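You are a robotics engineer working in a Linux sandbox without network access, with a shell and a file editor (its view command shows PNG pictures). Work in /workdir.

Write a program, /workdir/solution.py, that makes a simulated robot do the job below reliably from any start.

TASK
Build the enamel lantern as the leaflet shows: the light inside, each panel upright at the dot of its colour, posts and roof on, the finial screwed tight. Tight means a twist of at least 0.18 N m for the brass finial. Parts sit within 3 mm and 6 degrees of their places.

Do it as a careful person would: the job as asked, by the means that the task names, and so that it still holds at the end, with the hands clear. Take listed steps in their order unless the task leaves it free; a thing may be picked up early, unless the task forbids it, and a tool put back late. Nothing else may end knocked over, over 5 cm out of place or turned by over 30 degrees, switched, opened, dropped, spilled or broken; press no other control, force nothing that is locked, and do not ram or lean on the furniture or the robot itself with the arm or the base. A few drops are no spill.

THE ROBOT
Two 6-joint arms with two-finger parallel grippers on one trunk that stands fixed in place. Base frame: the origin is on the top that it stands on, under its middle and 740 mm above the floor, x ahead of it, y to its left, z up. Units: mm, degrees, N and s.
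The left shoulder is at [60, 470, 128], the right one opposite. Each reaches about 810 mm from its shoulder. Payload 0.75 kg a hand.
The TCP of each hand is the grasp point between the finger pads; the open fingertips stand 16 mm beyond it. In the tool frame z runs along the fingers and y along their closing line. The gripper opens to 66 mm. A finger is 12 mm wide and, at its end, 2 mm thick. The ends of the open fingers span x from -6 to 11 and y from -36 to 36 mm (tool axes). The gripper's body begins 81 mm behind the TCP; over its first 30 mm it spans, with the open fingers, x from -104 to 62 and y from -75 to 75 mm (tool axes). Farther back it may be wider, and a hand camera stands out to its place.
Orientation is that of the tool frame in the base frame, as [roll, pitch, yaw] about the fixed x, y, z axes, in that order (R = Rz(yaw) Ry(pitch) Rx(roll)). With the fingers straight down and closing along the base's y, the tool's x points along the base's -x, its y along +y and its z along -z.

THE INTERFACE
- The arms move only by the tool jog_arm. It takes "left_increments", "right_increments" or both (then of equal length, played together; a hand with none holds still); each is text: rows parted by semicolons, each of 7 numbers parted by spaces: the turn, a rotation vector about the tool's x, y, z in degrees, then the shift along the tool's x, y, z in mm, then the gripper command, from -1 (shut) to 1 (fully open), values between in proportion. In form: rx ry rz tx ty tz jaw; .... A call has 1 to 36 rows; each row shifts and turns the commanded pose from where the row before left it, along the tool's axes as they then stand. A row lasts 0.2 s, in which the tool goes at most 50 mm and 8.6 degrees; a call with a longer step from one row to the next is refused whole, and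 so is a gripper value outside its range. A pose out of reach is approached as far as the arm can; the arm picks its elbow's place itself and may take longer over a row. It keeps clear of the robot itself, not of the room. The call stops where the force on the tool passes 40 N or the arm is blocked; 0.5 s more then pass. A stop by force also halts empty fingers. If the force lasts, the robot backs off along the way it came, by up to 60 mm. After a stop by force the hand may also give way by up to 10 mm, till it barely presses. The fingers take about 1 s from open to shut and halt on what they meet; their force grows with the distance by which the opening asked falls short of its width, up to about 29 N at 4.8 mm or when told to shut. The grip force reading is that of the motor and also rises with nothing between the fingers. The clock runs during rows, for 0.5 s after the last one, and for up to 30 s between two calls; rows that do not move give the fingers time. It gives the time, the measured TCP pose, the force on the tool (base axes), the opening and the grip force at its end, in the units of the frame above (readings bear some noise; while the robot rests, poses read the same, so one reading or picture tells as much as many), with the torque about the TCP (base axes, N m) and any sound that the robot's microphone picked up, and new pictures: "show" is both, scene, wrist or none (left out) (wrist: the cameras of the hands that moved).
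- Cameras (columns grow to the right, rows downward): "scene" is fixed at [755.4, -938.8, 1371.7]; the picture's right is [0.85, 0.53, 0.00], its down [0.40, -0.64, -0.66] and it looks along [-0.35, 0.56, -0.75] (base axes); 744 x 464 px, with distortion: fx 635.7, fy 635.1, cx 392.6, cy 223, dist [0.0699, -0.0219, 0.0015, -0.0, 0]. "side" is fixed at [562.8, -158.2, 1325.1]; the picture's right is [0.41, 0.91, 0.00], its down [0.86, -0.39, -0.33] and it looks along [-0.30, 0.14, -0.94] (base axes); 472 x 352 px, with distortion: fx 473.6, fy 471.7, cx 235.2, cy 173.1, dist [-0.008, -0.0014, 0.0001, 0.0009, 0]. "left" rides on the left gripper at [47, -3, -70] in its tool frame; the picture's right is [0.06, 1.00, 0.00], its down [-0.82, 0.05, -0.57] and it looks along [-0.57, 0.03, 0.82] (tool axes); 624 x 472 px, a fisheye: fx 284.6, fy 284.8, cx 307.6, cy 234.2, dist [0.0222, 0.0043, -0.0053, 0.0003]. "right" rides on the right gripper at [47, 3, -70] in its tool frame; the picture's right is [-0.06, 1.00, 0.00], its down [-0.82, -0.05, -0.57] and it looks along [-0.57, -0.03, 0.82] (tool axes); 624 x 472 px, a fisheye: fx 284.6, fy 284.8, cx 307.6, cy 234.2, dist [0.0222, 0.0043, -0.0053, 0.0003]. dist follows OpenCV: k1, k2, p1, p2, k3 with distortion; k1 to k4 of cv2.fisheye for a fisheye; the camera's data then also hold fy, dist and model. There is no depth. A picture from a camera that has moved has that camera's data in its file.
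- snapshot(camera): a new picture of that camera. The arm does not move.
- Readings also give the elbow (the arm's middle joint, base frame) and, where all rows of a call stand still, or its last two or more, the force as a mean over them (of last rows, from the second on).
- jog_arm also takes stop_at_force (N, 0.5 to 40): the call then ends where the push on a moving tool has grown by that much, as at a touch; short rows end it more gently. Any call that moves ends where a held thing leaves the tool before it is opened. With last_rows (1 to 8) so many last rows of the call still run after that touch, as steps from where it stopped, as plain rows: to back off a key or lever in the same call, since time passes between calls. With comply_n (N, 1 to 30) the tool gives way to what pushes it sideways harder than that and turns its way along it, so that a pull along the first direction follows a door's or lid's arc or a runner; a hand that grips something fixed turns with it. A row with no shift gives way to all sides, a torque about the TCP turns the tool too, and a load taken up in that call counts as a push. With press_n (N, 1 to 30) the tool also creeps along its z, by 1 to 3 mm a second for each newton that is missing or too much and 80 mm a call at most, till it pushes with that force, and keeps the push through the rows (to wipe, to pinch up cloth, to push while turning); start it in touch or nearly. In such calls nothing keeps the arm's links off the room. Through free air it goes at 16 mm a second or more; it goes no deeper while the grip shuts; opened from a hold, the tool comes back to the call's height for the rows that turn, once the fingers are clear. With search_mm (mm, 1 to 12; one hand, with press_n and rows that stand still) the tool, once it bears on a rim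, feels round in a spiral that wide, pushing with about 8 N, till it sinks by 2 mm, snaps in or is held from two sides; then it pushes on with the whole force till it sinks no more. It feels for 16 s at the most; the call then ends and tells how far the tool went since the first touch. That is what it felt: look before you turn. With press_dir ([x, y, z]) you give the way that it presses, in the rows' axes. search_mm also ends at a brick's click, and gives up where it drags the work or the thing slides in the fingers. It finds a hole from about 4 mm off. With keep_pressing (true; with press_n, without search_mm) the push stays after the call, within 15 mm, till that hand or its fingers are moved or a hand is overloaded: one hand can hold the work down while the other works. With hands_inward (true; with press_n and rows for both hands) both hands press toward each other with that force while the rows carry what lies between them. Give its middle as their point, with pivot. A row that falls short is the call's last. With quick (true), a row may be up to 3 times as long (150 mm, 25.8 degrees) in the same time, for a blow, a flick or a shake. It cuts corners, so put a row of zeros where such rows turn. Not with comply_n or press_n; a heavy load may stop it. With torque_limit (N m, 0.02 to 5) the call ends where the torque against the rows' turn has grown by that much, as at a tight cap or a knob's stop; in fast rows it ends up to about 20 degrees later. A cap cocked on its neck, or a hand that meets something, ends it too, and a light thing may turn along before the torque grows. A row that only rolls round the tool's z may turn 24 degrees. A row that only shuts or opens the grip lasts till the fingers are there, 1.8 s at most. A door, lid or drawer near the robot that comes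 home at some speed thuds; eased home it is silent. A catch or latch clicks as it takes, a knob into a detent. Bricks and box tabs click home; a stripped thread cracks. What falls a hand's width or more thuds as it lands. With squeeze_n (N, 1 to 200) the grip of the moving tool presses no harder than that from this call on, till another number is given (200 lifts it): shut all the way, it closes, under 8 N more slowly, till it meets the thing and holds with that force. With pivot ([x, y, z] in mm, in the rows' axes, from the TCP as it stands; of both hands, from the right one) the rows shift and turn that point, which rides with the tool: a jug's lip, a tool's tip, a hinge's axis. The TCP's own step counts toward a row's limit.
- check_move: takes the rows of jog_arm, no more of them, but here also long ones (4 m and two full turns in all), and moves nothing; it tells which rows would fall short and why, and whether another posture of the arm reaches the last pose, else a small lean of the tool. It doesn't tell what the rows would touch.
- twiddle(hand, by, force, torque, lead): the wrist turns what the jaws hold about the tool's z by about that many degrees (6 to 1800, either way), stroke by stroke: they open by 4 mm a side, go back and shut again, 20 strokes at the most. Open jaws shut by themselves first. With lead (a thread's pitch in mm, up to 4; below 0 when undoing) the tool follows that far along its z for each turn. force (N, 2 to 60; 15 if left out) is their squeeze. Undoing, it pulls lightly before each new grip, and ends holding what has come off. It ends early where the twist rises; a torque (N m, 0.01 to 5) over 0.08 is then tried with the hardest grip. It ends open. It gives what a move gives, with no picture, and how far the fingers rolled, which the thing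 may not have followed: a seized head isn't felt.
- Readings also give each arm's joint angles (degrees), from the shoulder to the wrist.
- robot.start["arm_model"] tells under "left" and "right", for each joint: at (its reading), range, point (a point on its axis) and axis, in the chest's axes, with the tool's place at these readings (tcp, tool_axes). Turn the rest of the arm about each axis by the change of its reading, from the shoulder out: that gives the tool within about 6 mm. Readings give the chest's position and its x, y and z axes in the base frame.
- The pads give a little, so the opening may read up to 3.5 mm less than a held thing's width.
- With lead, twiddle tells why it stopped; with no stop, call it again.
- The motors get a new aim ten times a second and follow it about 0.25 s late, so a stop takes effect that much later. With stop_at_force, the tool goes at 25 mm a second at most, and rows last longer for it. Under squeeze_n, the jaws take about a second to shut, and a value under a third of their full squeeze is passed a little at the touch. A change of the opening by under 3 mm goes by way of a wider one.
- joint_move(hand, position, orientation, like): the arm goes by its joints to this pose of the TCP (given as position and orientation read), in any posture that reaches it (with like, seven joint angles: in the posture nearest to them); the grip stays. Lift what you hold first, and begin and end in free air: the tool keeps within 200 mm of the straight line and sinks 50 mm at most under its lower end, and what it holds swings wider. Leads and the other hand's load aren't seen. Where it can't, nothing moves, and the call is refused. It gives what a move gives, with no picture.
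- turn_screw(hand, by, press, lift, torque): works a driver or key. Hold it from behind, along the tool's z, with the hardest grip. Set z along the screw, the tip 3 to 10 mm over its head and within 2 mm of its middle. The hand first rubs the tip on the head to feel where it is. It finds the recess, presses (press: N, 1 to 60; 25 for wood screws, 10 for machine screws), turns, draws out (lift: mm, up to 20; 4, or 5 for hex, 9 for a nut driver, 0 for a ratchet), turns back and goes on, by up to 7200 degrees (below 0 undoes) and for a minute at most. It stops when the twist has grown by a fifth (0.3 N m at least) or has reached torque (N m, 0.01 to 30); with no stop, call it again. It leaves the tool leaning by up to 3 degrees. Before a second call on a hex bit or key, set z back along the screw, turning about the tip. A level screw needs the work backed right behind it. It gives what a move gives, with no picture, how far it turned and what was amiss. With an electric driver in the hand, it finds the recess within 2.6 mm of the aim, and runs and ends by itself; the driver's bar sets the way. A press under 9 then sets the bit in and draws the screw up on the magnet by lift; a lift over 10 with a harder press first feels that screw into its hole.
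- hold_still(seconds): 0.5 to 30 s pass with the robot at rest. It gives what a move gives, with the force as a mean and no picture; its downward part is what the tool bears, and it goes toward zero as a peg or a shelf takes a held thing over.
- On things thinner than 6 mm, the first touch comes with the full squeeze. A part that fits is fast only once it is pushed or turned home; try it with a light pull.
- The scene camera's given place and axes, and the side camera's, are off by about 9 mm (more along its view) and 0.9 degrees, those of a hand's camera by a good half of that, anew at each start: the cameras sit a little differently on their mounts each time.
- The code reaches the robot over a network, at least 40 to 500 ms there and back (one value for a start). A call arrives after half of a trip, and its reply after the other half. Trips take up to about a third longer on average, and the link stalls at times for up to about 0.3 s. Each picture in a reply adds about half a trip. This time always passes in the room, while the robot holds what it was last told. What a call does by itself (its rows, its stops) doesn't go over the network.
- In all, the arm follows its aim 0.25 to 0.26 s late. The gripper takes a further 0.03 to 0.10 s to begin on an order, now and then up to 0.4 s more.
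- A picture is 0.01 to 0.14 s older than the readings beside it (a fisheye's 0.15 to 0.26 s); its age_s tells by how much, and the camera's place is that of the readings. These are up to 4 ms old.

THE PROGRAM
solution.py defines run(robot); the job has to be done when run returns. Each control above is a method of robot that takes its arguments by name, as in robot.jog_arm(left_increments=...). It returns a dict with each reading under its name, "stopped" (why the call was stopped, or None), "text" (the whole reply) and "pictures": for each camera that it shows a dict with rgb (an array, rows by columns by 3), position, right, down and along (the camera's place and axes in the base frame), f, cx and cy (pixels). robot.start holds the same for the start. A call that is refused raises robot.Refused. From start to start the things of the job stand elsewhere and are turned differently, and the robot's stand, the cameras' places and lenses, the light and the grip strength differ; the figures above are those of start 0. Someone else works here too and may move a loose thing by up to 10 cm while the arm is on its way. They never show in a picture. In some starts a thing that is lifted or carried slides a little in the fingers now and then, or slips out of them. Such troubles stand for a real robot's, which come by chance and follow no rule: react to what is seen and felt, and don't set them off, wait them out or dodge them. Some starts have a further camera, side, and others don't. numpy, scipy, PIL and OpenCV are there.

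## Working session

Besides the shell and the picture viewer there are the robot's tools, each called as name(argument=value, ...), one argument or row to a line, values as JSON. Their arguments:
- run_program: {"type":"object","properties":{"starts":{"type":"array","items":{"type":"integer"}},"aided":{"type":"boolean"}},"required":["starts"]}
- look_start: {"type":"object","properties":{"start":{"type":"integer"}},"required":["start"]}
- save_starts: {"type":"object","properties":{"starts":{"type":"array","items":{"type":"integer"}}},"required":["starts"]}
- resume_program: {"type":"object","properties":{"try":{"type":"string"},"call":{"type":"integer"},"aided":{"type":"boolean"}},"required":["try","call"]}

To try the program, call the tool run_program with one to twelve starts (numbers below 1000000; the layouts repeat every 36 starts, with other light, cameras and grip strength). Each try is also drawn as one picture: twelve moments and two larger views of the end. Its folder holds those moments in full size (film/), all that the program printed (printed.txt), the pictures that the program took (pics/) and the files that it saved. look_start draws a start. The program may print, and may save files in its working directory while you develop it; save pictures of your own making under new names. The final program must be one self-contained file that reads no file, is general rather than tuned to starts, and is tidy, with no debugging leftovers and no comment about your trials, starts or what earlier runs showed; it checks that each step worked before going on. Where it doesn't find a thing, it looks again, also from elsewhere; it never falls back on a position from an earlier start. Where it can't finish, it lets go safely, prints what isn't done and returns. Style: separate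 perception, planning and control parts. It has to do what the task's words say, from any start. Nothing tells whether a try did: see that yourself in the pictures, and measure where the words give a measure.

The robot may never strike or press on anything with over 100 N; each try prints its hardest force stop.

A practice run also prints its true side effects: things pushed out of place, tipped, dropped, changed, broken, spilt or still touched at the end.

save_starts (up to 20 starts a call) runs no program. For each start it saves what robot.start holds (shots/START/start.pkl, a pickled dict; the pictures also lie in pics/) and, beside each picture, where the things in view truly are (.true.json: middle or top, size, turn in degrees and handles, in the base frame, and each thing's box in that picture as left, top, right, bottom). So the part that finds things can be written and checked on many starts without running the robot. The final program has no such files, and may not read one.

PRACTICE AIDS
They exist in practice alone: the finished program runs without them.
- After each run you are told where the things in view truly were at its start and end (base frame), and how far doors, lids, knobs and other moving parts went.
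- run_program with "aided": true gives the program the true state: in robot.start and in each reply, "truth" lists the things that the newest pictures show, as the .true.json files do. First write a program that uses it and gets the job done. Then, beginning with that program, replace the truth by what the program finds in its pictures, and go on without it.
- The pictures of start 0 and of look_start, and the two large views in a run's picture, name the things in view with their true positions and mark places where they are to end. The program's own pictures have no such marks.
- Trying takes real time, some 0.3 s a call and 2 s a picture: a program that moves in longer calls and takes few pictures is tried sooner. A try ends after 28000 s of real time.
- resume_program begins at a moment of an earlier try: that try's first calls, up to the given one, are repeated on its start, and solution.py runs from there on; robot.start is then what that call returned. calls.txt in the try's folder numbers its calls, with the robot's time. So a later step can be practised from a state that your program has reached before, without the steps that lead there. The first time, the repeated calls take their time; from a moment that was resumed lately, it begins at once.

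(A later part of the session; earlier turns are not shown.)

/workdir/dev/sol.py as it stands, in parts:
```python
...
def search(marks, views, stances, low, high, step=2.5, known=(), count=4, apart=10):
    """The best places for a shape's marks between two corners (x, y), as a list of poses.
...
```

View /workdir/pics/m.png

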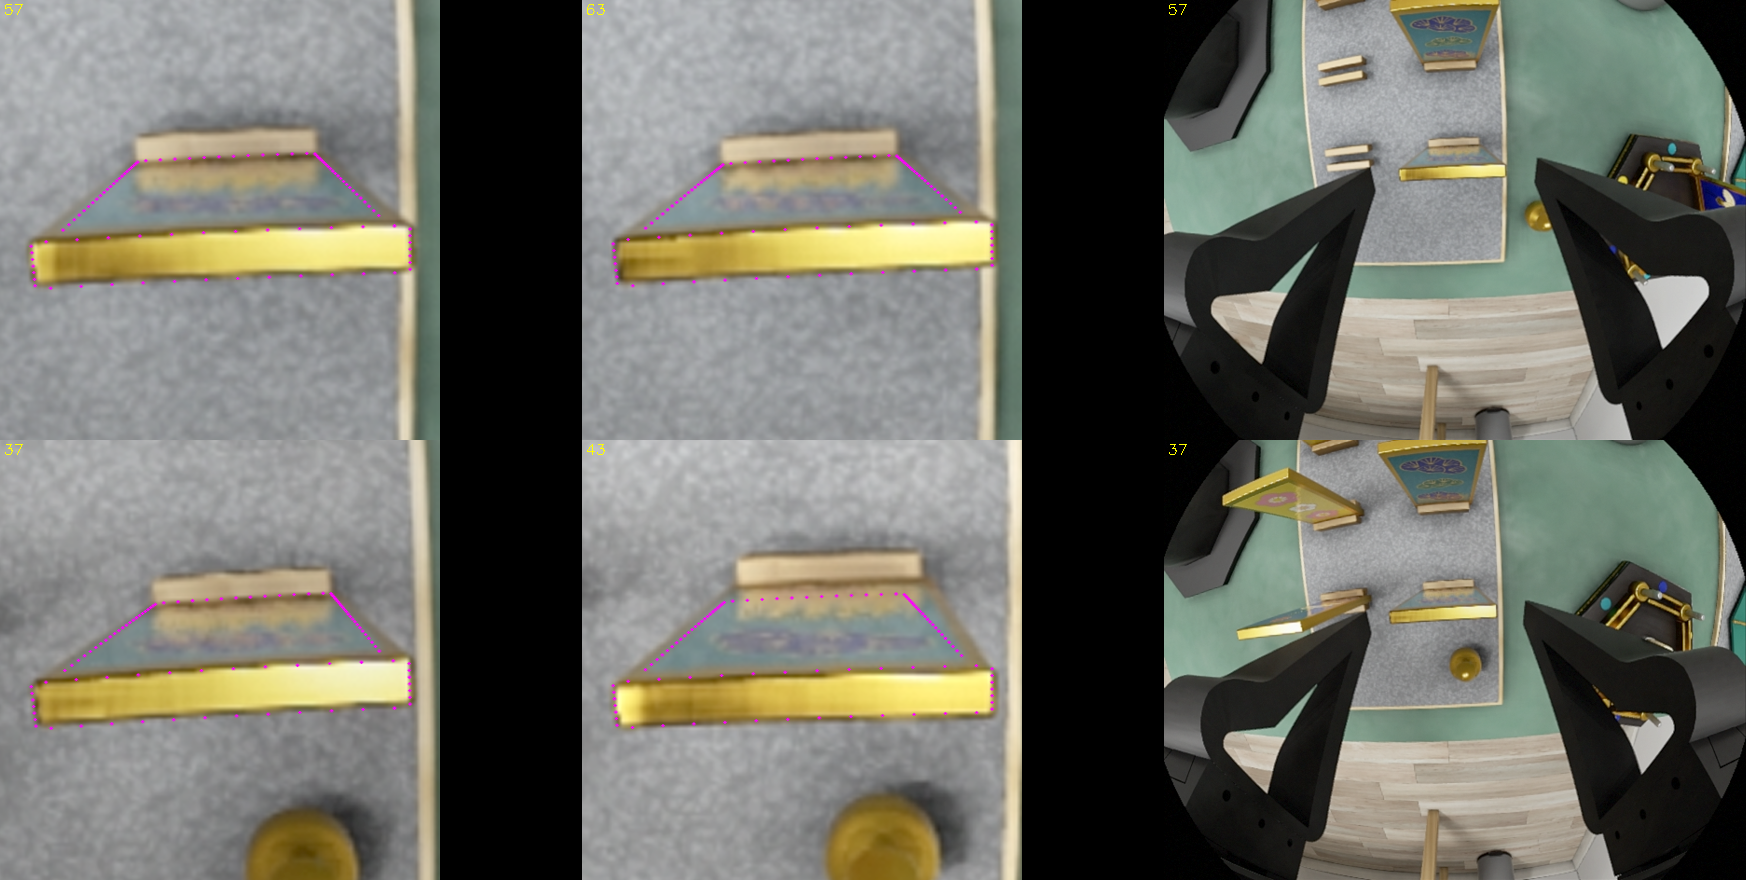

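```bash
cd /workdir; cat src/40_perception.py
```

```text
# ----------------------------------------------------------------------------------------------
# Perception
# ----------------------------------------------------------------------------------------------

def sample(image, pixels):
    """The image's values at pixels given as an array of rows by columns by 2."""
    return cv2.remap(image, pixels.astype(np.float32), None, cv2.INTER_LINEAR, borderMode=cv2.BORDER_REPLICATE)


def hue_within(hue, low, high, soft):
    return ramp(abs(wrapped(hue - (low + high) / 2)), (high - low) / 2 + soft, (high - low) / 2)


# How much a pixel looks like each material, from its hue, saturation and value.
COLOURS = {
    "brass": lambda h, s, v: hue_within(h, 30, 62, 8) * ramp(s, 0.3, 0.5) * ramp(v, 0.15, 0.3),
    "gleam": lambda h, s, v: ramp(v - cv2.GaussianBlur(v, (0, 0), 3), -0.02, 0.12),
    "grey": lambda h, s, v: np.maximum(ramp(s, 0.22, 0.12), ramp(v, 0.3, 0.2)),
    "red": lambda h, s, v: hue_within(h, -14, 12, 8) * ramp(s, 0.25, 0.45) * ramp(v, 0.1, 0.2),
    "blue": lambda h, s, v: hue_within(h, 215, 260, 12) * ramp(s, 0.25, 0.45) * ramp(v, 0.05, 0.12),
    "teal": lambda h, s, v: hue_within(h, 158, 195, 10) * ramp(s, 0.35, 0.6) * ramp(v, 0.05, 0.12),
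    "cream": lambda h, s, v: hue_within(h, 33, 65, 10) * ramp(s, 0.55, 0.42) * ramp(s, 0.03, 0.1) * ramp(v, 0.4, 0.55),
    "pale": lambda h, s, v: ramp(s, 0.5, 0.38) * ramp(v, 0.5, 0.68) * (1 - hue_within(h, 100, 180, 20) * ramp(s, 0.1, 0.2)),
    "yellow": lambda h, s, v: hue_within(h, 38, 62, 8) * ramp(s, 0.2, 0.4) * ramp(v, 0.12, 0.25),
    "enamel": lambda h, s, v: np.max([COLOURS[name](h, s, v) for name in ("brass", "blue", "teal")], 0),
}
ENAMELS = tuple(PANELS)
LEANS = sorted(np.arange(-8, 8.1, 0.25), key=abs)


class View:
    """A hand camera's picture and where it was taken."""

    def __init__(self, arm, joints, opening, picture):
        self.arm, self.joints, self.opening = arm, joints, opening
        self.rgb = np.asarray(picture["rgb"], np.float32)
        self.focal = np.array([picture["f"], picture["fy"]])
        self.centre = np.array([picture["cx"], picture["cy"]])
        self.distortion = np.r_[np.asarray(picture["dist"])[::-1], 1]
        self.colours = {}
        self.refresh()

    def refresh(self):
        """Takes over the arm's present calibration."""
        self.tool = self.arm.pose(self.joints)
        self.camera = self.tool @ self.arm.mount
        self.eye = self.camera[:3, 3]
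        blind = np.ones(self.rgb.shape[:2], np.uint8)
        cv2.circle(blind, tuple(map(int, self.centre)), int(1.14 * self.focal[0]), 0, -1)
        blind[[0, -1]] = blind[:, [0, -1]] = 1
        self.field = 1 - cv2.dilate(blind, np.ones((9, 9))).astype(np.float32)
        for outline in Fingers(self.opening).outlines():
            cv2.fillPoly(blind, [np.round(self.project(carry(self.tool, outline))).astype(np.int32)], 1)
        self.clear = 1 - cv2.dilate(blind, np.ones((9, 9))).astype(np.float32)

    def project(self, points):
        seen = (points - self.eye) @ self.camera[:3, :3]
        radius = np.hypot(seen[..., 0], seen[..., 1]) + 1e-9
        angle = np.minimum(np.arctan2(radius, seen[..., 2]), 1.7)
        scale = angle * np.polyval(self.distortion, angle * angle) / radius
        return seen[..., :2] * scale[..., None] * self.focal + self.centre

    def shows(self, points, blockers=()):
        """Which points are in the picture and hidden neither by a finger nor by these solids."""
        pixels = self.project(points)[None]
        between = abs((points - self.tool[:3, 3]) @ self.tool[:3, 1]) < self.opening / 2 + 2
        shown = np.where(between, sample(self.field, pixels)[0], sample(self.clear, pixels)[0]) > 0.5
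        for solid in blockers:
            shown &= ~solid.hides(self.eye, points)
        return shown

    def edges_of(self, shape, pose, blockers):
        edges = shape.edges(carry(inv(pose), self.eye))
        return edges.where(self.shows(carry(pose, edges.points), blockers)) if len(edges.points) else edges

    def colour(self, name):
        if name not in self.colours:
            smooth = cv2.GaussianBlur(self.rgb / 255, (0, 0), 0.7)
            hsv = cv2.split(cv2.cvtColor(smooth, cv2.COLOR_RGB2HSV))
            self.colours[name] = COLOURS[name](*hsv).astype(np.float32)
        return self.colours[name]

    def normals(self, edges, pose):
        """The edges' pixels, and the outward normals there."""
        pixels = self.project(carry(pose, edges.points))
        along = unit(self.project(carry(pose, edges.points + 0.05 * edges.along)) - pixels)
        outward = self.project(carry(pose, edges.points + 0.05 * edges.outward)) - pixels
        normals = along[:, ::-1] * [-1, 1]
        return pixels, normals * np.where((normals * outward).sum(1) < 0, -1, 1)[:, None]

    def find_edges(self, edges, pixels, normals, reach):
        """Seeks an edge along each normal: how far off it lies in pixels, and its contrast."""
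        step, span = 0.25, 3
        offsets = np.arange(-reach - 1, reach + 1.01, step)
        across = normals[:, None, ::-1] * [-1, 1]
        line = pixels[:, None] + offsets[:, None] * normals[:, None]
        profile = sum(cv2.remap(self.rgb, (line + k * across).astype(np.float32), None, cv2.INTER_CUBIC,
                                borderMode=cv2.BORDER_REPLICATE) for k in (-1, 0, 1)) / 3
        drop = edges.drop((profile[:, :-2 * span] - profile[:, 2 * span:]).swapaxes(0, 1)).T
        offsets = offsets[span:-span]
        middle = drop[:, 1:-1]
        peaks = np.where((middle >= drop[:, :-2]) & (middle > drop[:, 2:]), middle, 0)
        best = (peaks * np.exp(-0.5 * (offsets[1:-1] / (0.8 * reach)) ** 2)).argmax(1)
        rows = np.arange(len(best))
        before, at, after = (drop[rows, best + k] for k in range(3))
        fine = np.clip(0.5 * (before - after) / np.minimum(before - 2 * at + after, -1e-6), -1, 1)
        return offsets[best + 1] + step * fine, peaks[rows, best]


class Fit(namedtuple("Fit", "pose sought share support information")):
    """sought: the number of edge samples in view; share: the part of them that were found where the
    pose puts them; support: their number, weighed by how sharp and how near they are; information:
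    the inverse covariance of the pose's twist about the pivot."""

    @property
    def confirms(self):
        return self.share > 0.45 and self.support > 15

    @property
    def refutes(self):
        return self.share < 0.35 and self.sought > 60


WIDE = (7, 5, 4, 3, 2, 1.5, 1.5)  # how far from a shape its edges are sought, round by round, in pixels


def fit_edges(shape, guess, views, spread, reaches=WIDE, blockers=(), pivot=None, prior=None, masked=True):
    """Moves a shape from the guess till its edges lie on those in the views.

    The pose is expected to differ from the prior (else the guess) by a twist of about `spread`, in
    the frame `pivot` (else its own)."""
    prior = guess if prior is None else prior
    pivot = prior if pivot is None else pivot
    inner = inv(pivot) @ prior
    state = twist(inv(pivot) @ guess @ inv(inner))
    information = stiffness = np.diag(1 / np.square(spread))
    noise = 0.5 if len(views) == 1 else 1.0
    errors, sought = np.zeros(0), 0
    for step, reach in enumerate(reaches):
        pose = pivot @ motion(state) @ inner
        if step in (0, 3):
            shown = [view.edges_of(shape, pose, blockers) if masked else shape.edges(None) for view in views]
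        matches, sought = [], sum(len(edges.points) for edges in shown)
        for view, edges in zip(views, shown):
            if len(edges.points):
                pixels, normals = view.normals(edges, pose)
                offsets, contrast = view.find_edges(edges, pixels, normals, reach)
                good = contrast > 9
                matches.append((view, edges.points[good], (pixels + offsets[:, None] * normals)[good],
                                normals[good], ramp(contrast[good], 0, 35)))
        if not sum(len(match[1]) for match in matches):
            return Fit(pose, sought, 0.0, 0, stiffness)

        moved = np.array([pivot @ motion(state + nudge) @ inner for nudge in 0.01 * np.eye(7, 6, -1)])
        misses = np.hstack([((view.project(carry_each(moved, points)) - pixels) * normals).sum(2)
                            for view, points, pixels, normals, _ in matches])
        errors, slopes = misses[0], (misses[1:] - misses[0]).T / 0.01
        trust = np.concatenate([match[4] for match in matches])
        change = np.zeros(6)
        for scale in (0.6, 0.4, 0.3, 0.25, 0.25):
            weights = trust / (1 + ((errors + slopes @ change) / (2 * noise * scale * reach)) ** 2) / noise ** 2
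            information = slopes.T @ (weights[:, None] * slopes) + stiffness
            change = -np.linalg.solve(information, slopes.T @ (weights * errors) + stiffness @ state)
        state, errors = state + change, errors + slopes @ change
    support = trust @ np.exp(-0.5 * (errors / noise) ** 2)
    share = (abs(errors) < 1.5 * noise).sum() / sought
    return Fit(pivot @ motion(state) @ inner, sought, share, support, information)


def search(marks, views, stances, low, high, step=2.5, known=(), count=4, apart=10):
    """The best places for a shape's marks between two corners (x, y), as a list of poses.

    Each stance is a pose at x = y = 0.  The outlines of the known solids are left out of the pictures."""
    margin = int(max(norm(carry(stance, points)[:, :2], axis=1).max()
                     for stance in stances for _, _, points in marks) / step) + 2
    xs, ys = (np.arange(a - margin * step, b + (margin + 1) * step, step) for a, b in zip(low, high))
    cells = np.stack(np.meshgrid(xs, ys, [0.0], indexing="ij"), -1)[:, :, 0]
    size = len(xs) - 2 * margin, len(ys) - 2 * margin
    masks = [uncovered(view, known) for view in views]
    names = sorted({name for name, _, _ in marks})
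    layers = {}

    def layer(level):
        if level not in layers:
            pixels = [view.project(cells + level * step * Z) for view in views]
            seen = [sample(mask, p) for mask, p in zip(masks, pixels)]
            total = np.maximum(sum(seen), min(2, len(views)))
            layers[level] = {name: sum(s * sample(view.colour(name), p)
                                       for view, p, s in zip(views, pixels, seen)) / total for name in names}
        return layers[level]

    scores = np.zeros((len(stances), *size), np.float32)
    for score, stance in zip(scores, stances):
        for name, weight, points in marks:
            places = np.round(carry(stance, points) / step).astype(int) + [margin, margin, 0]
            score += weight / len(places) * sum(layer(k)[name][i:i + size[0], j:j + size[1]] for i, j, k in places)
    cells, found = cells[margin:-margin, margin:-margin], []
    while len(found) < count and scores.max() > 0:
        index, i, j = np.unravel_index(scores.argmax(), scores.shape)
        found.append(shifted(stances[index], cells[i, j]))
        near = norm(cells - cells[i, j], axis=2) < apart
        for score, stance in zip(scores, stances):
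            if angle_between(stance[:3, 2], stances[index][:3, 2]) < 20:
                score[near] = 0
    return found


def marks_score(marks, poses, views, masks):
    """For each pose of a shape, how well the views show the colours that mark it."""
    scores = np.zeros(len(poses))
    for name, weight, points in marks:
        pixels = [view.project(carry_each(poses, points)) for view in views]
        seen = [sample(mask, p) for mask, p in zip(masks, pixels)]
        shown = sum(s * sample(view.colour(name), p) for view, p, s in zip(views, pixels, seen))
        scores += weight * (shown / np.maximum(sum(seen), min(2, len(views)))).mean(1)
    return scores


def picture_score(panel, poses, view):
    """For each pose, how well the view correlates with the picture on the panel's near face."""
    behind = ((view.eye - poses[:, :3, 3]) * poses[:, :3, 0]).sum(1) < 0
    faces = np.where(behind[:, None, None], poses @ spun(180), poses)
    opponents = np.array([[0.4, 1, 0.6], [0.4, -1, 0.6], [0.4, 0, -1.2]], np.float32)
    seen = sample(view.rgb, view.project(carry_each(faces, panel.FACE))).reshape(-1, *panel.picture.shape)
    seen, painted, scores = seen @ opponents, panel.picture[None] @ opponents, 0
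    for axes in ((1, 2), 1):  # against the whole face's mean colour, and against each row's
        a, b = (values - values.mean(axes, keepdims=True) for values in (seen, painted))
        scores += 0.5 * (a * b).sum((1, 2, 3)) / np.sqrt((a * a).sum((1, 2, 3)) * (b * b).sum() + 1e3)
    return scores


def outline_score(shape, poses, view, blockers):
    """For each of some poses near the first, how much sharper the view is across the edges than along them."""
    edges = view.edges_of(shape, poses[0], blockers)
    if not len(edges.points):
        return np.zeros(len(poses))
    normals, pixels = view.normals(edges, poses[0])[1], view.project(carry_each(poses, edges.points))
    across, along = (sample(view.rgb, pixels - step) - sample(view.rgb, pixels + step)
                     for step in (normals, normals[:, ::-1] * [-1, 1]))
    drop = edges.drop(across) - 0.7 * norm(along, axis=2)
    return (drop / (abs(drop) + 25)).mean(1)


def shake(score, centre, width, rounds):
    """Shakes a twist, less and less, toward where it scores best: (score, twist)."""
    chance, scatter = np.random.default_rng(0), np.diag(np.square(width))
    for _ in range(rounds):
        trials = np.vstack([centre, chance.multivariate_normal(centre, scatter, 160)])
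        scores = score(trials)
        best = np.argsort(scores)[-16:]
        steps, centre = trials[best] - centre, trials[best].mean(0)
        scatter = 0.25 * scatter + 0.9 * np.cov(steps.T) + 0.1 * steps.T @ steps / len(steps)
    return scores[best].mean(), centre


def polish(shape, pose, views, spread, known=()):
    """Moves a pose to where the shape's marks score best: (score, pose)."""
    masks = [uncovered(view, known) for view in views]
    pivot, inner = pose @ frame(position=shape.middle), frame(position=-shape.middle)
    score, best = shake(lambda trials: marks_score(shape.marks, pivot @ motions(trials) @ inner, views, masks)
                        - 0.004 * ((trials / spread) ** 2).sum(1), np.zeros(6), spread, 10)
    return score, pivot @ motion(best) @ inner


# colours and outline tell, from 0 to about 1, how much what is seen there looks like the part.
Sighting = namedtuple("Sighting", "pose colours outline")


def track(part, guess, view, spread, pivot=None, blockers=()):
    """Finds a part in one view, where it has moved from the guess by a twist of about `spread` in the
    frame `pivot` (else about its middle)."""
    spread = np.array(spread, float)
    pivot = guess @ frame(position=part.middle) if pivot is None else pivot
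    inner, weight = inv(pivot) @ guess, 0.3 if part.picture is None else 1.0
    marks = shown_marks(part, guess, view, blockers)

    def colours(poses):
        if part.picture is None:
            return marks_score(marks, poses, [view], [view.field])
        return picture_score(part, poses, view)

    def score(trials):
        poses = pivot @ motions(trials) @ inner
        return (weight * colours(poses) + 1.5 * outline_score(part, poses, view, blockers)
                - 0.05 * np.log1p(((5 * trials / (spread + 3)) ** 2).sum(1)) - 0.01 * ((trials / spread) ** 2).sum(1))

    trials = np.random.default_rng(0).normal(0, spread, (600, 6))
    scores, starts = colours(pivot @ motions(trials) @ inner), [np.zeros(6)]
    for _ in range(2):
        starts.append(trials[scores.argmax()])
        scores[norm((trials - starts[-1]) / (spread + 1), axis=1) < 0.8] = -1
    width = np.minimum(spread, 0.7 + spread / 5)
    rough = max((shake(score, start, width, 5) for start in starts), key=lambda found: found[0])[1]
    pose = pivot @ motion(shake(score, rough, width / 3, 3)[1]) @ inner
    pose = fit_edges(part, pose, [view], np.minimum(spread, 0.7), (2, 1.5, 1.5), blockers, pivot).pose
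    return Sighting(pose, colours(pose[None])[0], 1.5 * outline_score(part, pose[None], view, blockers)[0])


def uncovered(view, solids):
    """The part of a view that shows neither the fingers nor these solids."""
    mask = view.clear.copy()
    for solid in solids:
        hull = cv2.convexHull(np.round(view.project(solid.outline())).astype(np.int32))
        cv2.fillConvexPoly(mask, hull, 0)
        cv2.polylines(mask, [hull], True, 0, 3)
    return mask


def try_place(part, pose, views, known, slop):
    """Refines a place where a part may be: how well it then matches the views, and its pose."""
    score, rough = polish(part, pose, views, slop, known)
    if score < 0.4:
        return 0, pose
    fit = fit_edges(part, rough, views, slop, (9, 6, 4, 3, 2, 1.5), known, rough @ frame(position=part.middle))
    sound = fit.share > 0.35 and angle_between(fit.pose[:3, 2], rough[:3, 2]) < 35
    return score + fit.share if sound else 0, fit.pose


def find_parts(part, count, views, stances, low, high, known):
    """The poses of up to so many parts that the known solids do not account for."""
    found, before = [], -1
    while before < len(found) < count:
        before = len(found)
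        for pose in search(part.marks, views, stances, low, high, 3.0, known, count + 5, 0.7 * part.width):
            if len(found) < count and all(solid.distance(carry(pose, part.middle)) > 5 for solid in known):
                slop = part.slop if pose[2, 2] > 0.99 else loose_slop(part)
                match, pose = try_place(part, pose, views, known, slop)
                if match > 1:
                    found.append(pose)
                    known = known + [solid.moved(pose) for solid in part.solids]
    return found


def loose_slop(part):
    return np.maximum(part.slop, (8, 8, 0, 4, 4, 4))


def tumble(part, pose, views, known):
    """The best fit of a round part about the middle of this pose, with its axis tried in many directions."""
    middle = frame(position=part.middle)

    def fits(guesses, reaches):
        return sorted((fit_edges(part, guess, views, part.slop, reaches, known, guess @ middle) for guess in guesses),
                      key=lambda fit: -fit.support)

    tilts = np.degrees(np.arccos(np.linspace(1, -0.43, 60)))
    rough = fits([frame(turn(137.5 * k * Z) @ turn(tilt * Y), carry(pose, part.middle)) @ inv(middle)
                  for k, tilt in enumerate(tilts)], (8, 6, 4, 3))
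    return fits([fit.pose for fit in rough[:6]], (6, 4, 3, 2, 1.5, 1.5))[0]


def find_stance(part, near, span, views, known):
    """The pose of a part that may lie any way round, within a span of a point; None if the views show none."""
    poses = search(part.marks, views, part.rests(fallen=True), near[:2] - span, near[:2] + span, known=known, count=12)
    match, pose = max((try_place(part, pose, views, known, loose_slop(part)) for pose in poses),
                      key=lambda tried: tried[0], default=(0, None))
    if match >= 1 and part.topples:
        fit = tumble(part, pose, views, known)
        log('  tumble', fit.share, fit.support)
        match, pose = 2 * fit.share, fit.pose
    if match < 1:
        return None
    middle = frame(position=part.middle)
    if part.picture is not None:
        both = np.array([pose, pose @ middle @ spun(180, X) @ inv(middle)])
        pose = both[sum(picture_score(part, both, view) for view in views).argmax()]
    if pose[2, 2] > 0 and norm(pose[:2, 2]) * part.height < 5:
        return levelled(pose @ middle) @ inv(middle)
    return pose


def find_pushed(shape, pose, view, riders, known):
    """The pose of the base or the roof, which may have been pushed along the table with the parts
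    that ride on it, each given with its pose on the shape; None if the view does not show it."""
    def fit_at(guess):
        blockers = known + [solid.moved(guess @ seat) for part, seat in riders for solid in part.solids]
        return fit_edges(shape, guess, [view], [0.4, 0.4, 3, 4, 4, 2], (5, 4, 3, 3, 2, 1.5, 1.5), blockers)

    place = pose[:3, 3] * [1, 1, 0]
    stances = [shifted(pose @ spun(yaw), -place) for yaw in range(-28, 30, 4)]
    marks = shape.marks + [(name, weight / 4, carry(seat, points)) for part, seat in riders if part is POST
                           for name, weight, points in part.marks]
    guesses = [pose, *search(marks, [view], stances, place[:2] - 120, place[:2] + 120, 2.0, known, count=8)]
    fit = max(map(fit_at, guesses), key=lambda fit: fit.share * fit.support)
    return fit.pose if fit.share > 0.56 and fit.support > 40 else None


def plain_spots(views, known):
    """Points on the table round which the views show one even surface."""
    spots = grid(range(60, 331, 30), range(-390, 391, 30), [0])
    discs = spots[:, None] + rings((8, 16, 24), (TRAY_TOP / 2,), 16)
    unevenness = []
    for view in views:
        pixels = view.project(discs)
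        seen = np.log(sample(cv2.GaussianBlur(view.rgb, (0, 0), 1.5), pixels) + 20)
        shown = sample(uncovered(view, known), pixels).min(1) > 0.5
        unevenness.append(np.where(shown, np.ptp(seen, axis=1).max(1), np.inf))
    return spots[np.sort(unevenness, axis=0)[1] < 0.22]


def colour_shares(points, facing, views, blockers):
    """How much these points on a flat face, with this normal, look like each of the enamel's colours."""
    total, weight = np.zeros(len(ENAMELS)), 1e-6
    for view in views:
        shown = view.shows(points, blockers) * ramp(abs(unit(view.eye - points) @ facing), 0.15, 0.6)
        total += [shown @ sample(view.colour(name), view.project(points)[None])[0] for name in ENAMELS]
        weight += shown.sum()
    return total / weight


def deal_colours(shares):
    """Names the colour of each row of shares so that no colour comes more than twice."""
    rows, columns = linear_sum_assignment(np.repeat(shares, 2, axis=1), maximize=True)
    return [ENAMELS[column // 2] for column in columns]


def squared(part, held):
    """A part's pose in the tool frame as the shut fingers leave it: centred and flat on the pads."""
    pads = carry(inv(held), PAD)
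    across = held[:3, 1] if isinstance(part, Panel) else unit(Y - held[1, 2] * held[:3, 2])
    across = across * np.sign(across[1])
    rotation = turn(unit(np.cross(across, Y)) * angle_between(across, Y)) @ held[:3, :3]
    position = PAD - rotation @ pads
    return frame(rotation, position * [1, 0, 1])


def shown_marks(part, pose, view, blockers):
    """Those of a part's marks that the view shows."""
    marks = [(name, weight, points[view.shows(carry(pose, points), blockers)]) for name, weight, points in part.marks]
    return [mark for mark in marks if len(mark[2])]


def presence(part, pose, view, blockers):
    """How much the view shows of a part's own colour at this pose, and how much of it is in view."""
    name, _, points = part.marks[0]
    points = carry(pose, points)
    shown = view.shows(points, blockers)
    return np.array([shown @ sample(view.colour(name), view.project(points)[None])[0], shown.sum()]) / len(points)


def lean_scores(panel, pose, view, blockers):
    """For each of LEANS, how well the view shows the panel leaning by that much in its slot."""
    hinge = frame(position=panel.entry / 2 * Z)
    poses = np.array([pose @ hinge @ spun(lean, Y) @ inv(hinge) for lean in LEANS])
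    shown = view.shows(carry(pose, panel.enamel), blockers).mean()
    return ramp(shown, 0.1, 0.5) * (0.5 * picture_score(panel, poses, view)
                                    + 1.5 * outline_score(panel, poses, view, blockers))


def roof_shift(view, base_pose, seat, blockers):
    """The twist by which the roof is off its seat, in a list that is empty unless the view shows roof and base."""
    base = fit_edges(BASE, base_pose, [view], [0.2, 0.2, 2, 1, 1, 2], WIDE[2:], blockers)
    roof = fit_edges(ROOF, base_pose @ seat, [view], [0.5, 0.5, 3, 1, 1, 2], WIDE[1:])
    return [twist(inv(base.pose @ seat) @ roof.pose)] if base.confirms and roof.confirms else []


def sight_mount(view):
    """The camera's place on the hand, as the outline of the fingers in this view tells it."""
    fingers = Fingers(view.opening)
    edges = fingers.edges(None)
    shade = cv2.GaussianBlur(np.log(view.rgb.mean(2) + 15), (0, 0), 1.5)
    normals = view.normals(edges, view.tool)[1]
    offset = np.zeros(3)
    for step, steps in ((2.0, (7, 7, 13)), (0.6, (3, 3, 4))):
        lattice = np.array(list(itertools.product(*(range(-n, n + 1) for n in steps))))
        trials = offset + step * lattice @ view.arm.mount[:3, :3].T
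        pixels = view.project(carry(view.tool, edges.points + trials[:, None]))
        rise = sample(shade, pixels + 2 * normals) - sample(shade, pixels - 2 * normals)
        offset = trials[np.clip(rise, -1, 1).mean(1).argmax()]
    pivot = shifted(view.camera, view.tool[:3, :3] @ offset)
    found = fit_edges(fingers, view.tool @ frame(position=offset), [view], [0.3] * 3 + [3] * 3,
                      pivot=pivot, masked=False)
    return found._replace(pose=inv(found.pose) @ view.camera)


def calibrate_mount(arm, views):
    """Sets the camera's place on the hand from the views that show the fingers well; tells if any does."""
    fits = [sight_mount(view) for view in views]
    good = [twist(inv(arm.mount) @ fit.pose) for fit in fits if fit.share > 0.6]
    if good:
        arm.mount = arm.mount @ motion(np.median(good, 0))
        for view in views:
            view.refresh()
    return bool(good)


def calibrate_arms(arms, views, fits):
    """Sets the arms' errors so that all views show one base standing on the table.

    Returns that base's pose and how far each view is from it, in standard deviations."""
    mounts = [arm.mount for arm in arms]
    base = levelled(fits[0].pose)
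    base[2, 3] = 0
    for floor in (0.7, 0.09, 0.09):
        seen = [inv(view.camera) @ nearest_turn(fit.pose, base, 60) for view, fit in zip(views, fits)]
        noise = np.diag(np.square([floor, floor, 0.06, 0.3, 0.3, 0.35]))
        whitening = [inv(np.linalg.cholesky(inv(fit.information) + noise)) for fit in fits]
        base, errors = adjust_arms(arms, mounts, base, list(zip(views, seen, whitening)))
        for view in views:
            view.refresh()
        fits = [fit_edges(Base(), base, [view], [1, 1, 1, 3, 3, 3]) for view in views]
    return base, errors


def adjust_arms(arms, mounts, base, sightings):
    """The least-squares step of calibrate_arms."""
    spread = np.array([1.5, 0.7, 0.5, 2.5, 1.2, 4, 4, 4, 3, 0.15, 0.15, 0.15, 0.5, 0.5, 0.8])

    def apply(values):
        for arm, mount, own in zip(arms, mounts, values[3:].reshape(len(arms), -1) * spread):
            arm.offsets, arm.shift, arm.mount = own[:6], own[6:9], mount @ motion(own[9:])
        return base @ motion([0, 0, *values[:3], 0])

    def misses(values):
        moved = apply(values)
        return np.array([whitening @ twist(inv(view.arm.pose(view.joints) @ view.arm.mount @ pose) @ moved)
                         for view, pose, whitening in sightings])

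    values = np.zeros(3 + len(arms) * len(spread))
    for loss in ("linear", "soft_l1", "cauchy"):
        values = least_squares(lambda v: np.r_[misses(v).ravel(), v[3:]], values, loss=loss, f_scale=2.5,
                               max_nfev=8).x
    errors = norm(misses(values), axis=1)
    return apply(values), errors


def spot_base(view, around, span):
    """Seeks the bare base within a span of a point, with an arm not yet calibrated: a fit, or None."""
    base = Base(with_rod=False)
    stances = [shifted(spun(yaw), z * Z) for yaw in range(0, 60, 4) for z in (-15, 0, 15)]
    for pose in search(base.marks, [view], stances, around[:2] - span, around[:2] + span, 2.0, count=5):
        pose = polish(base, pose, [view], [4, 4, 2, 3, 3, 6])[1]
        fit = fit_edges(base, pose, [view], [4, 4, 4, 10, 10, 10], (4, 3, 3, 2, 2, 1.5, 1.5))
        if fit.share > 0.7 and fit.support > 110:
            return fit
    return None


def nearest_turn(pose, to, period):
    """The pose, turned about its z axis by whole periods to lie as near as can be to another."""
    apart = bearing((inv(pose) @ to)[:3, 0])
    return pose @ spun(apart - wrapped(apart, period))
```

```bash
cd /workdir; cat src/35_parts.py; grep -h "pick " runs/03[16]_*/log.txt | sed -E 's/^\[[0-9]+ t[0-9]+\] //' | awk '{print}' | python3 -c "
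import sys,re,collections,numpy as np
D=collections.defaultdict(list)
for l in sys.stdin:
    m=re.search(r'pick (.*?) (-?[0-9.]+) (-?[0-9.]+) ',l)
    if m: D[m[1]].append((float(m[2]),float(m[3])))
for k,v in D.items():
    v=np.array(v);print(k,len(v),'col',np.sort(v[:,0])[:8],'out',np.sort(v[:,1])[:8],np.median(v,0))
"
```

```text
BASE = Base()
TRAY_TOP = 10.0


def rings(radii, heights, count=8):
    return np.array([r * spoke + z * Z for r in radii for z in heights
                     for spoke in heading(np.arange(count) * 360 / count + z)])


def grid(xs, ys, zs):
    return np.array(list(itertools.product(xs, ys, zs)), float)


def grip(height, lean, roll=0, yaw=0):
    """The tool's pose in a part's frame with the pads across its axis at this height."""
    rotation = tool_rotation(yaw, lean, roll)
    return frame(rotation, height * Z - rotation @ PAD)


def grips(height, leans):
    return [grip(height, lean) for lean in leans]


class Part:
    """A loose part.  Its frame lies in the middle of its bottom, with z up as it is to stand.

    Each kind has a width between the fingers, grips to fit it by, balls that stand in for it when
    carried, stances in which it is laid out, and marks: (colour, weight, points) that tell it from
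    its surroundings.  Its entry is the height above its seat at which it starts into the lantern."""
    turns = range(0, 360, 15)  # the turns about z that leave it the same
    run_up, aside = 30.0, 0.0  # how far above its entry and out from it the hand takes aim
    bite = 4.5  # how far past its entry it must be to count as started in
    release, short = -2.0, 4.5  # the height above its seat to which it is led, and how far short it may stop
    slop = (0.3, 0.3, 0.1, 4, 4, 1.5)  # the twist by which it may differ from a stance
    give = (0.5, 8, 0.5, 3, 0.3, 4)  # the twist by which it may shift between the pads
    gape = 14.0  # by how much the fingers open wider than it
    leeway = (3.5, 3, 3)  # how far the hand may be off its grip
    raising_grips = []  # those by which it can be taken lying and set down standing
    table_grips = []  # those by which it can be moved on the table
    stances, lying = [np.eye(4)], []  # how it stands on the table, and how it lies there
    topples = False  # whether it may lie from the start
    holder, picture = None, None

    def __init__(self, solid):
        self.solids, self.middle, self.height = [solid], solid.pose[:3, 3], 2 * solid.half[2]

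    @property
    def opening(self):
        return self.width + self.gape

    def tipped(self, tilt, rise, step):
        """Stances with the axis tilted and the middle that high above the table."""
        return [shifted(spun(yaw) @ spun(tilt, Y), rise * Z) @ frame(position=-self.middle)
                for yaw in range(0, 360, step)]

    def rests(self, fallen=False):
        """Its stances on the table and on a tray."""
        stances = self.stances + self.lying * (fallen or self.topples)
        return [shifted(stance, level * Z) for level in (0, TRAY_TOP) for stance in stances]


class Lathe(Part):
    """A round part.  profile runs up its outside as (radius, height); each of its bands is a
    circle on it as (radius, height, normal, outward, tint), the directions as (radial, axial)."""
    profile, tint, bands = (), ANY, ()

    def __init__(self):
        self.profile = np.array(self.profile, float)
        super().__init__(Solid.cylinder(self.profile[:, 0].max(), 0, self.profile[-1, 1]))
        self.runs = np.diff(self.profile, axis=0)
        self.normals = unit(self.runs[:, ::-1] * [1, -1])

    def edges(self, eye):
        spokes = heading(bearing(eye) + np.arange(0, 360, 9))

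        def facing(normal, radius, height):
            return normal[0] * (spokes @ eye - radius) + normal[1] * (eye[2] - height) > 0

        def circle(radius, height, outward, tint):
            return Edges.of(radius * spokes + height * Z, np.cross(Z, spokes),
                            outward[0] * spokes + outward[1] * Z, tint)

        pieces = []
        for k, (normal, corner) in enumerate(zip(self.normals, self.profile)):
            cosine = (normal @ corner - normal[1] * eye[2]) / (normal[0] * norm(eye[:2]) + 1e-9)
            if abs(cosine) < 1:
                for spoke in heading(bearing(eye) + np.degrees(np.arccos(cosine)) * np.array([-1, 1])):
                    a, b, outward = (r * spoke + z * Z for r, z in (corner, self.profile[k + 1], normal))
                    pieces.append(Edges.line(a, b, outward, self.tint, int(norm(b - a) / 3) + 1))
            before = self.normals[k - 1]
            if k and self.runs[k] @ before < 0:
                folds = facing(normal, *corner) != facing(before, *corner)
                pieces.append(circle(*corner, normal + before, self.tint).where(folds))
        outline = Edges.join(pieces)
        rays = outline.points[:, None] + np.arange(-30, 31, 2)[:, None] * unit(outline.points - eye)[:, None]
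        depth = np.interp(rays[..., 2], *self.profile.T[::-1], 0, 0) - norm(rays[..., :2], axis=2)
        return Edges.join([outline.where(depth.max(1) < 0.6), *(
            circle(radius, height, outward, tint).where(facing(normal, *(0.15 * norm(eye) * np.array(normal)
                                                                        + (radius, height))))
            for radius, height, normal, outward, tint in self.bands)])


class Light(Lathe):
    name, width, tint, topples = "light", 39.0, BRIGHT, True
    entry, gape = Base.ROD_TOP - Base.PLATE, 24.0
    slop = (12, 12, 0.1, 4, 4, 4)
    profile = ((0, 0), (19.6, 0), (19.3, 32), (18, 34.3), (8.8, 37.6), (0, 37.61))
    bands = ((4.5, 37.6, (0, 1), (-1, 0), BRIGHT), (4.5, 0, (0, -1), (-1, 0), BRIGHT),
             (19.6, 8.2, (1, 0), (0, -1), (0.5, 0.3, -0.8)))

    def __init__(self):
        super().__init__()
        self.stances, self.lying = self.stances + self.tipped(26, 20, 60), self.tipped(90, 19.6, 30)
        around = np.vstack([rings((27,), (0, 19, 36)), rings((14,), (-8, 45))])
        self.marks = [("cream", 0.7, rings((16,), (14, 22, 31))), ("cream", -0.6, around),
                      ("pale", 0.7, rings((17,), (2, 18, 31))), ("pale", -0.6, around)]
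        self.balls = np.array([[0, 0, 19, 24.0]])
        self.grips = self.table_grips = grips(25, (50, 55, 45, 0, -45, 90, -90))
        self.raising_grips = grips(25, (50, -45))


class Finial(Lathe):
    name, width, tint, topples = "finial", 26.5, GLOSSY, True
    THREAD_START, PITCH = 182.4, 1.25
    entry, bite, run_up = Base.ROD_TOP - THREAD_START, 2.8, 20.0
    gape, give, leeway = 20.0, (0.2, 0.5, 0.2, 2, 0.3, 3), (1.8, 2.5, 1.7)
    slop = (12, 12, 0.1, 4, 4, 4)
    profile = ((0, 0), (11.2, 0), (11.2, 3), (13.25, 6.3), (13.25, 16), (11, 19.3), (6.2, 22.5), (8.4, 28.4),
               (5.2, 34.6), (1.4, 38.5), (0, 39))

    def __init__(self):
        super().__init__()
        self.stances, self.lying = self.stances + self.tipped(111, 12, 30), self.tipped(90, 13.25, 30)
        self.marks = [("brass", 1, np.vstack([rings((10,), (3, 10, 16)), rings((4,), (27, 32), 6)])),
                      ("brass", -0.8, np.vstack([rings((18,), (3, 16)), rings((13,), (25, 35)), rings((8,), (-6,))]))]
        self.balls = np.array([[0, 0, 11, 15.0], [0, 0, 30, 9]])
        self.grips = [frame(tool_rotation(0), (2.5, 0, 20))]
        self.raising_grips = grips(12, (42, -45, -52, -58))
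        self.table_grips = grips(12, (0, 25)) + self.raising_grips + grips(12, (90, -90, 110, -110, 125, -125))


class Post(Lathe):
    name, width, tint = "post", 16.0, RED
    entry, aside, release = Base.PIN_TOP - Base.RAIL_TOP, 14.0, 12.0
    holder = Solid.cylinder(4, -10, 24)
    give = (0.25, 0.4, 0.2, 1, 0.2, 4)
    profile = ((0, 0), (7.9, 0), (7.9, 104), (6.9, 105), (0, 105))
    bands = ((7.9, 5, (1, 0), (0, -1), (0, 1, 0)), (7.9, 14, (1, 0), (0, 1), (0, 1, 0)))

    def __init__(self):
        super().__init__()
        self.lying = self.tipped(90, 7.9, 10)
        self.marks = [("red", 1, rings((5,), (20, 45, 70, 90, 102), 4)),
                      ("red", -0.7, rings((13,), (20, 60, 100, 112), 6))]
        self.balls = ball_row((0, 0, 8, 8), (0, 0, 97, 8), 10)
        self.grips = grips(97, (-25, -35, -15, -45, 0))
        self.raising_grips = grips(97, (-45, -55, 45))
        self.table_grips = self.grips + self.raising_grips + [
            grip(height, lean) for height in (52, 75, 30) for lean in (90, -90)]


class Panel(Part):
    """A panel, with x through its faces.  Its picture is painted from ellipses on a ground colour,
    each as (across, up, half width, half height, colour); tint tells the ground from the frame."""
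    width, turns = 46.0, (0, 180)
    entry, release = Base.RAIL_TOP - Base.PLATE, 1.0
    slop = (0.2, 1, 5, 4, 4, 1.5)
    holder = Solid.box((-10, -22, -10), (10, 22, 15))
    STRADDLE = 42.0  # the opening that takes in both faces however it leans, and the grips for that
    STRADDLES = [(0.02 * abs(lean) + 0.1 * abs(roll), grip(105, lean, roll, 90))
                 for lean, roll in itertools.product(range(-30, 31, 10), (0, 8, -8))]
    FACE = grid([3.15], np.r_[-21.6, np.linspace(-18, 18, 13), 21.6], np.linspace(3.5, 111.5, 28))

    def __init__(self, name="panel", tint=ANY, ground=None, ellipses=()):
        super().__init__(Solid.box((-3, -23, 0), (3, 23, 114)))
        self.name, self.tint = name, tint
        self.stances, self.lying = [spun(yaw) for yaw in range(0, 180, 10)], self.tipped(90, 3, 10)
        self.enamel = grid([0], np.linspace(-17, 17, 9), np.linspace(22, 104, 18))
        self.marks = [("enamel", 0.7, grid([0], (-18, -6, 6, 18), (25, 50, 75, 100))),
                      ("brass", 1, np.vstack([grid([0], range(-20, 21, 5), [113]),
                                              grid([0], (-22, 22), (30, 60, 85, 105))])),
                      ("enamel", -0.8, np.vstack([grid([0], (-29, 29), (30, 60, 90, 110)),
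                                                  grid((-10, 10), (-15, 0, 15), (115, 125))]))]
        self.balls = np.c_[grid([0], (-20, -7, 7, 20), np.linspace(3, 111, 9)), np.full(36, 3.5)]
        self.raising_grips = [shifted(grip(105, lean), np.sign(lean) * 4.2 * X) for lean in (45, -45, -55)]
        self.grips = grips(102, (0, 8, -10)) + grips(105, (0, 8, -10, 15, 40, -20, -30)) + self.raising_grips
        self.table_grips = self.grips + [shifted(grip(57, 90), 2.2 * X)]
        if ground:
            _, across, up = self.FACE.T
            paint = np.tile(np.array(ground, float), (len(up), 1))
            for y, z, wide, high, colour in ellipses:
                paint += ramp(np.hypot((across - y) / wide, (up - z) / high), 1.12, 0.88)[:, None] * (colour - paint)
            paint[(abs(across) > 20.2) | (abs(up - 58.1) > 51.1)] = 100, 78, 38
            self.picture = paint.reshape(15, 28, 3)

    def edges(self, eye):
        """At a grazing angle the brass frame mirrors its background, so only the enamel's edge counts."""
        half, axes = np.array([2.9, 23, 57]), np.eye(3)
        slant = abs(eye[0]) / norm(eye - self.middle)
        front = {(k, way): way * (eye - self.middle)[k] > half[k] for k in range(3) for way in (-1, 1)}
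        pieces = []
        for (i, a), (j, b) in itertools.combinations(front, 2):
            rim, top = front[i, a] != front[j, b], (j, b) == (2, 1)
            if i != j and (rim and (top or slant > 0.22 or front[1, -1] or front[1, 1]) or top and front[i, a]):
                outward, along = a * axes[i] + b * axes[j], axes[3 - i - j] * half
                at = self.middle + outward * half
                pieces.append(Edges.line(at - along, at + along, outward, GLOSSY if rim else ANY,
                                         int(norm(along) / 4) + 7))
        if slant > 0.06:
            face, side, end = [3.15 * np.sign(eye[0]), 0, 58.1], 20.2 * Y, 51.1 * Z
            pieces += [Edges.line(face + out - along, face + out + along, out, self.tint, int(norm(along) / 3) + 6)
                       for out, along in [(side, end), (-side, end), (-end, side), (end, side)][:3 + (slant > 0.22)]]
        return Edges.join(pieces)


class Roof(Part):
    """The roof, with x toward a corner."""
    name, width, turns = "roof", 34.0, range(0, 360, 60)
    SEAT = 127.7
    entry, gape, give = 53.0, 24.0, (1.5, 6, 5, 3, 0.5, 4)
    slop = (1, 1, 4, 4, 4, 1.5)
    RIB = np.array([(90, 0, 12.8), (72, 0, 14.5), (54, 0, 18.8), (36, 0, 24.6), (22, 0, 31.7)])
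    hub = Solid.cylinder(17, 20, 46)

    def __init__(self):
        super().__init__(Solid.cylinder(90, 0, 16))
        self.solids += [Solid.cylinder(55, 0, 24), self.hub]
        self.height = 46.0
        self.stances = [spun(yaw) for yaw in range(0, 60, 4)]
        ribs = np.vstack([self.RIB @ turn(a * Z).T for a in self.turns])
        faces = np.vstack([self.RIB * [0.8, 1, 1] @ turn((a + 30) * Z).T for a in self.turns])
        self.marks = [("teal", 1, faces), ("brass", 0.6, ribs), ("brass", 0.3, rings((11,), (46,))),
                      ("teal", -0.5, 88 * heading(Base.SIDES) + 10 * Z)]
        self.balls = np.c_[np.vstack([rings((84,), (8,), 24), rings((50,), (12,), 8)]), np.full(32, 8.0)]
        self.grips = self.table_grips = [grip(41, lean, yaw=yaw) for lean in (0, 15, -15, 30, -30) for yaw in (30, 0)]

    def edges(self, eye):
        pieces = []
        for angle in self.turns:
            rib = self.RIB @ turn(angle * Z).T
            for a, b in zip(rib, rib[1:]):
                side = unit(np.cross(b - a, eye - a))
                if unit(eye - a) @ unit(np.cross(heading(angle + 90), b - a)) > 0.15:
                    pieces += [Edges.line(a + 1.3 * way, b + 1.3 * way, way, GOLDEN, 4) for way in (side, -side)]
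            if eye[2] > 0.4 * norm(eye):
                pieces.append(Edges.line((81.2, -40, 10), (81.2, 40, 10), X, ANY, 12).turned(turn((angle + 30) * Z)))
        top = [Edges.circle(46 * Z, 17, ANY, 30), Edges.circle(46 * Z, 4.65, BRIGHT, 12, -1)]
        return Edges.join([Edges.join(pieces).seen_past([self.hub], eye), *top] if pieces else top)


class Roofed:
    """The base and the roof as one shape, given the parts that are fitted, each with its seat."""

    def __init__(self, riders):
        self.seat = next(seat for part, seat in riders if part is ROOF)
        self.solids = [solid.moved(seat) for part, seat in riders for solid in part.solids]
        self.finial = [solid.moved(seat) for part, seat in riders if part is FINIAL for solid in part.solids]

    def edges(self, eye):
        roof = ROOF.edges(carry(inv(self.seat), eye)).moved(self.seat)
        return Edges.join([BASE.edges(eye).seen_past(self.solids, eye), roof.seen_past(self.finial, eye)])


LIGHT, FINIAL, POST, ROOF, ANY_PANEL = Light(), Finial(), Post(), Roof(), Panel()
PINK, IVORY, NAVY, OCHRE = (143, 86, 78), (160, 142, 112), (43, 36, 52), (150, 120, 70)
PANELS = {
    "yellow": Panel("yellow panel", ANY, (146, 116, 25), [
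        (0, 91.5, 12, 12, PINK), (0, 62, 8.8, 8.8, IVORY), (0, 33, 12, 12, PINK),
        (0, 91.5, 4.5, 4.5, OCHRE), (0, 62, 3.8, 3.8, OCHRE), (0, 33, 4.5, 4.5, OCHRE)]),
    "blue": Panel("blue panel", (-0.5, -0.35, 0.75), (20, 21, 66), [
        (0, 99.5, 6.4, 6.4, (112, 20, 12)), (-10.5, 55, 8, 7, IVORY), (11, 52, 8.5, 8.5, IVORY),
        (-0.5, 56, 3.5, 14, IVORY)]),
    "teal": Panel("teal panel", (-0.78, 0.15, 0.55), (26, 65, 64), [
        (-4, 93.5, 11.5, 9, NAVY), (8.5, 87, 6.5, 9, NAVY), (0.7, 63, 13, 8, (45, 60, 30)),
        (-4, 35, 11.5, 9, NAVY), (8.5, 28.5, 6.5, 9, NAVY)]),
}


light 27 col [0.09 0.21 0.3  0.38 0.53 0.69 0.69 0.77] out [-0.12 -0.03  0.3   0.42  0.48  0.85  1.05  1.1 ] [0.8  1.16]
yellow panel 47 col [0.55 0.55 0.59 0.59 0.62 0.62 0.63 0.63] out [0.71 0.71 0.74 0.76 0.77 0.77 0.78 0.79] [0.7  0.87]
blue panel 45 col [0.17 0.24 0.45 0.51 0.51 0.52 0.59 0.6 ] out [0.48 0.53 0.61 0.63 0.66 0.66 0.67 0.67] [0.66 0.74]
teal panel 57 col [-0.11 -0.1  -0.08 -0.08 -0.06 -0.04 -0.02 -0.02] out [-0.02  0.24  0.4   0.45  0.47  0.48  0.48  0.48] [0.53 0.72]
post 126 col [0.66 0.68 0.72 0.73 0.74 0.75 0.76 0.77] out [0.4  0.53 0.56 0.56 0.58 0.58 0.59 0.59] [0.81 0.69]
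roof 31 col [1.45 1.47 1.48 1.48 1.49 1.5  1.54 1.55] out [0.74 0.9  0.91 0.93 0.93 0.93 0.93 0.94] [1.57 0.97]
finial 34 col [0.   0.35 0.56 0.59 0.6  0.62 0.62 0.63] out [-0.01  0.18  0.62  0.62  0.64  0.65  0.69  0.69] [0.65  0.775]
```

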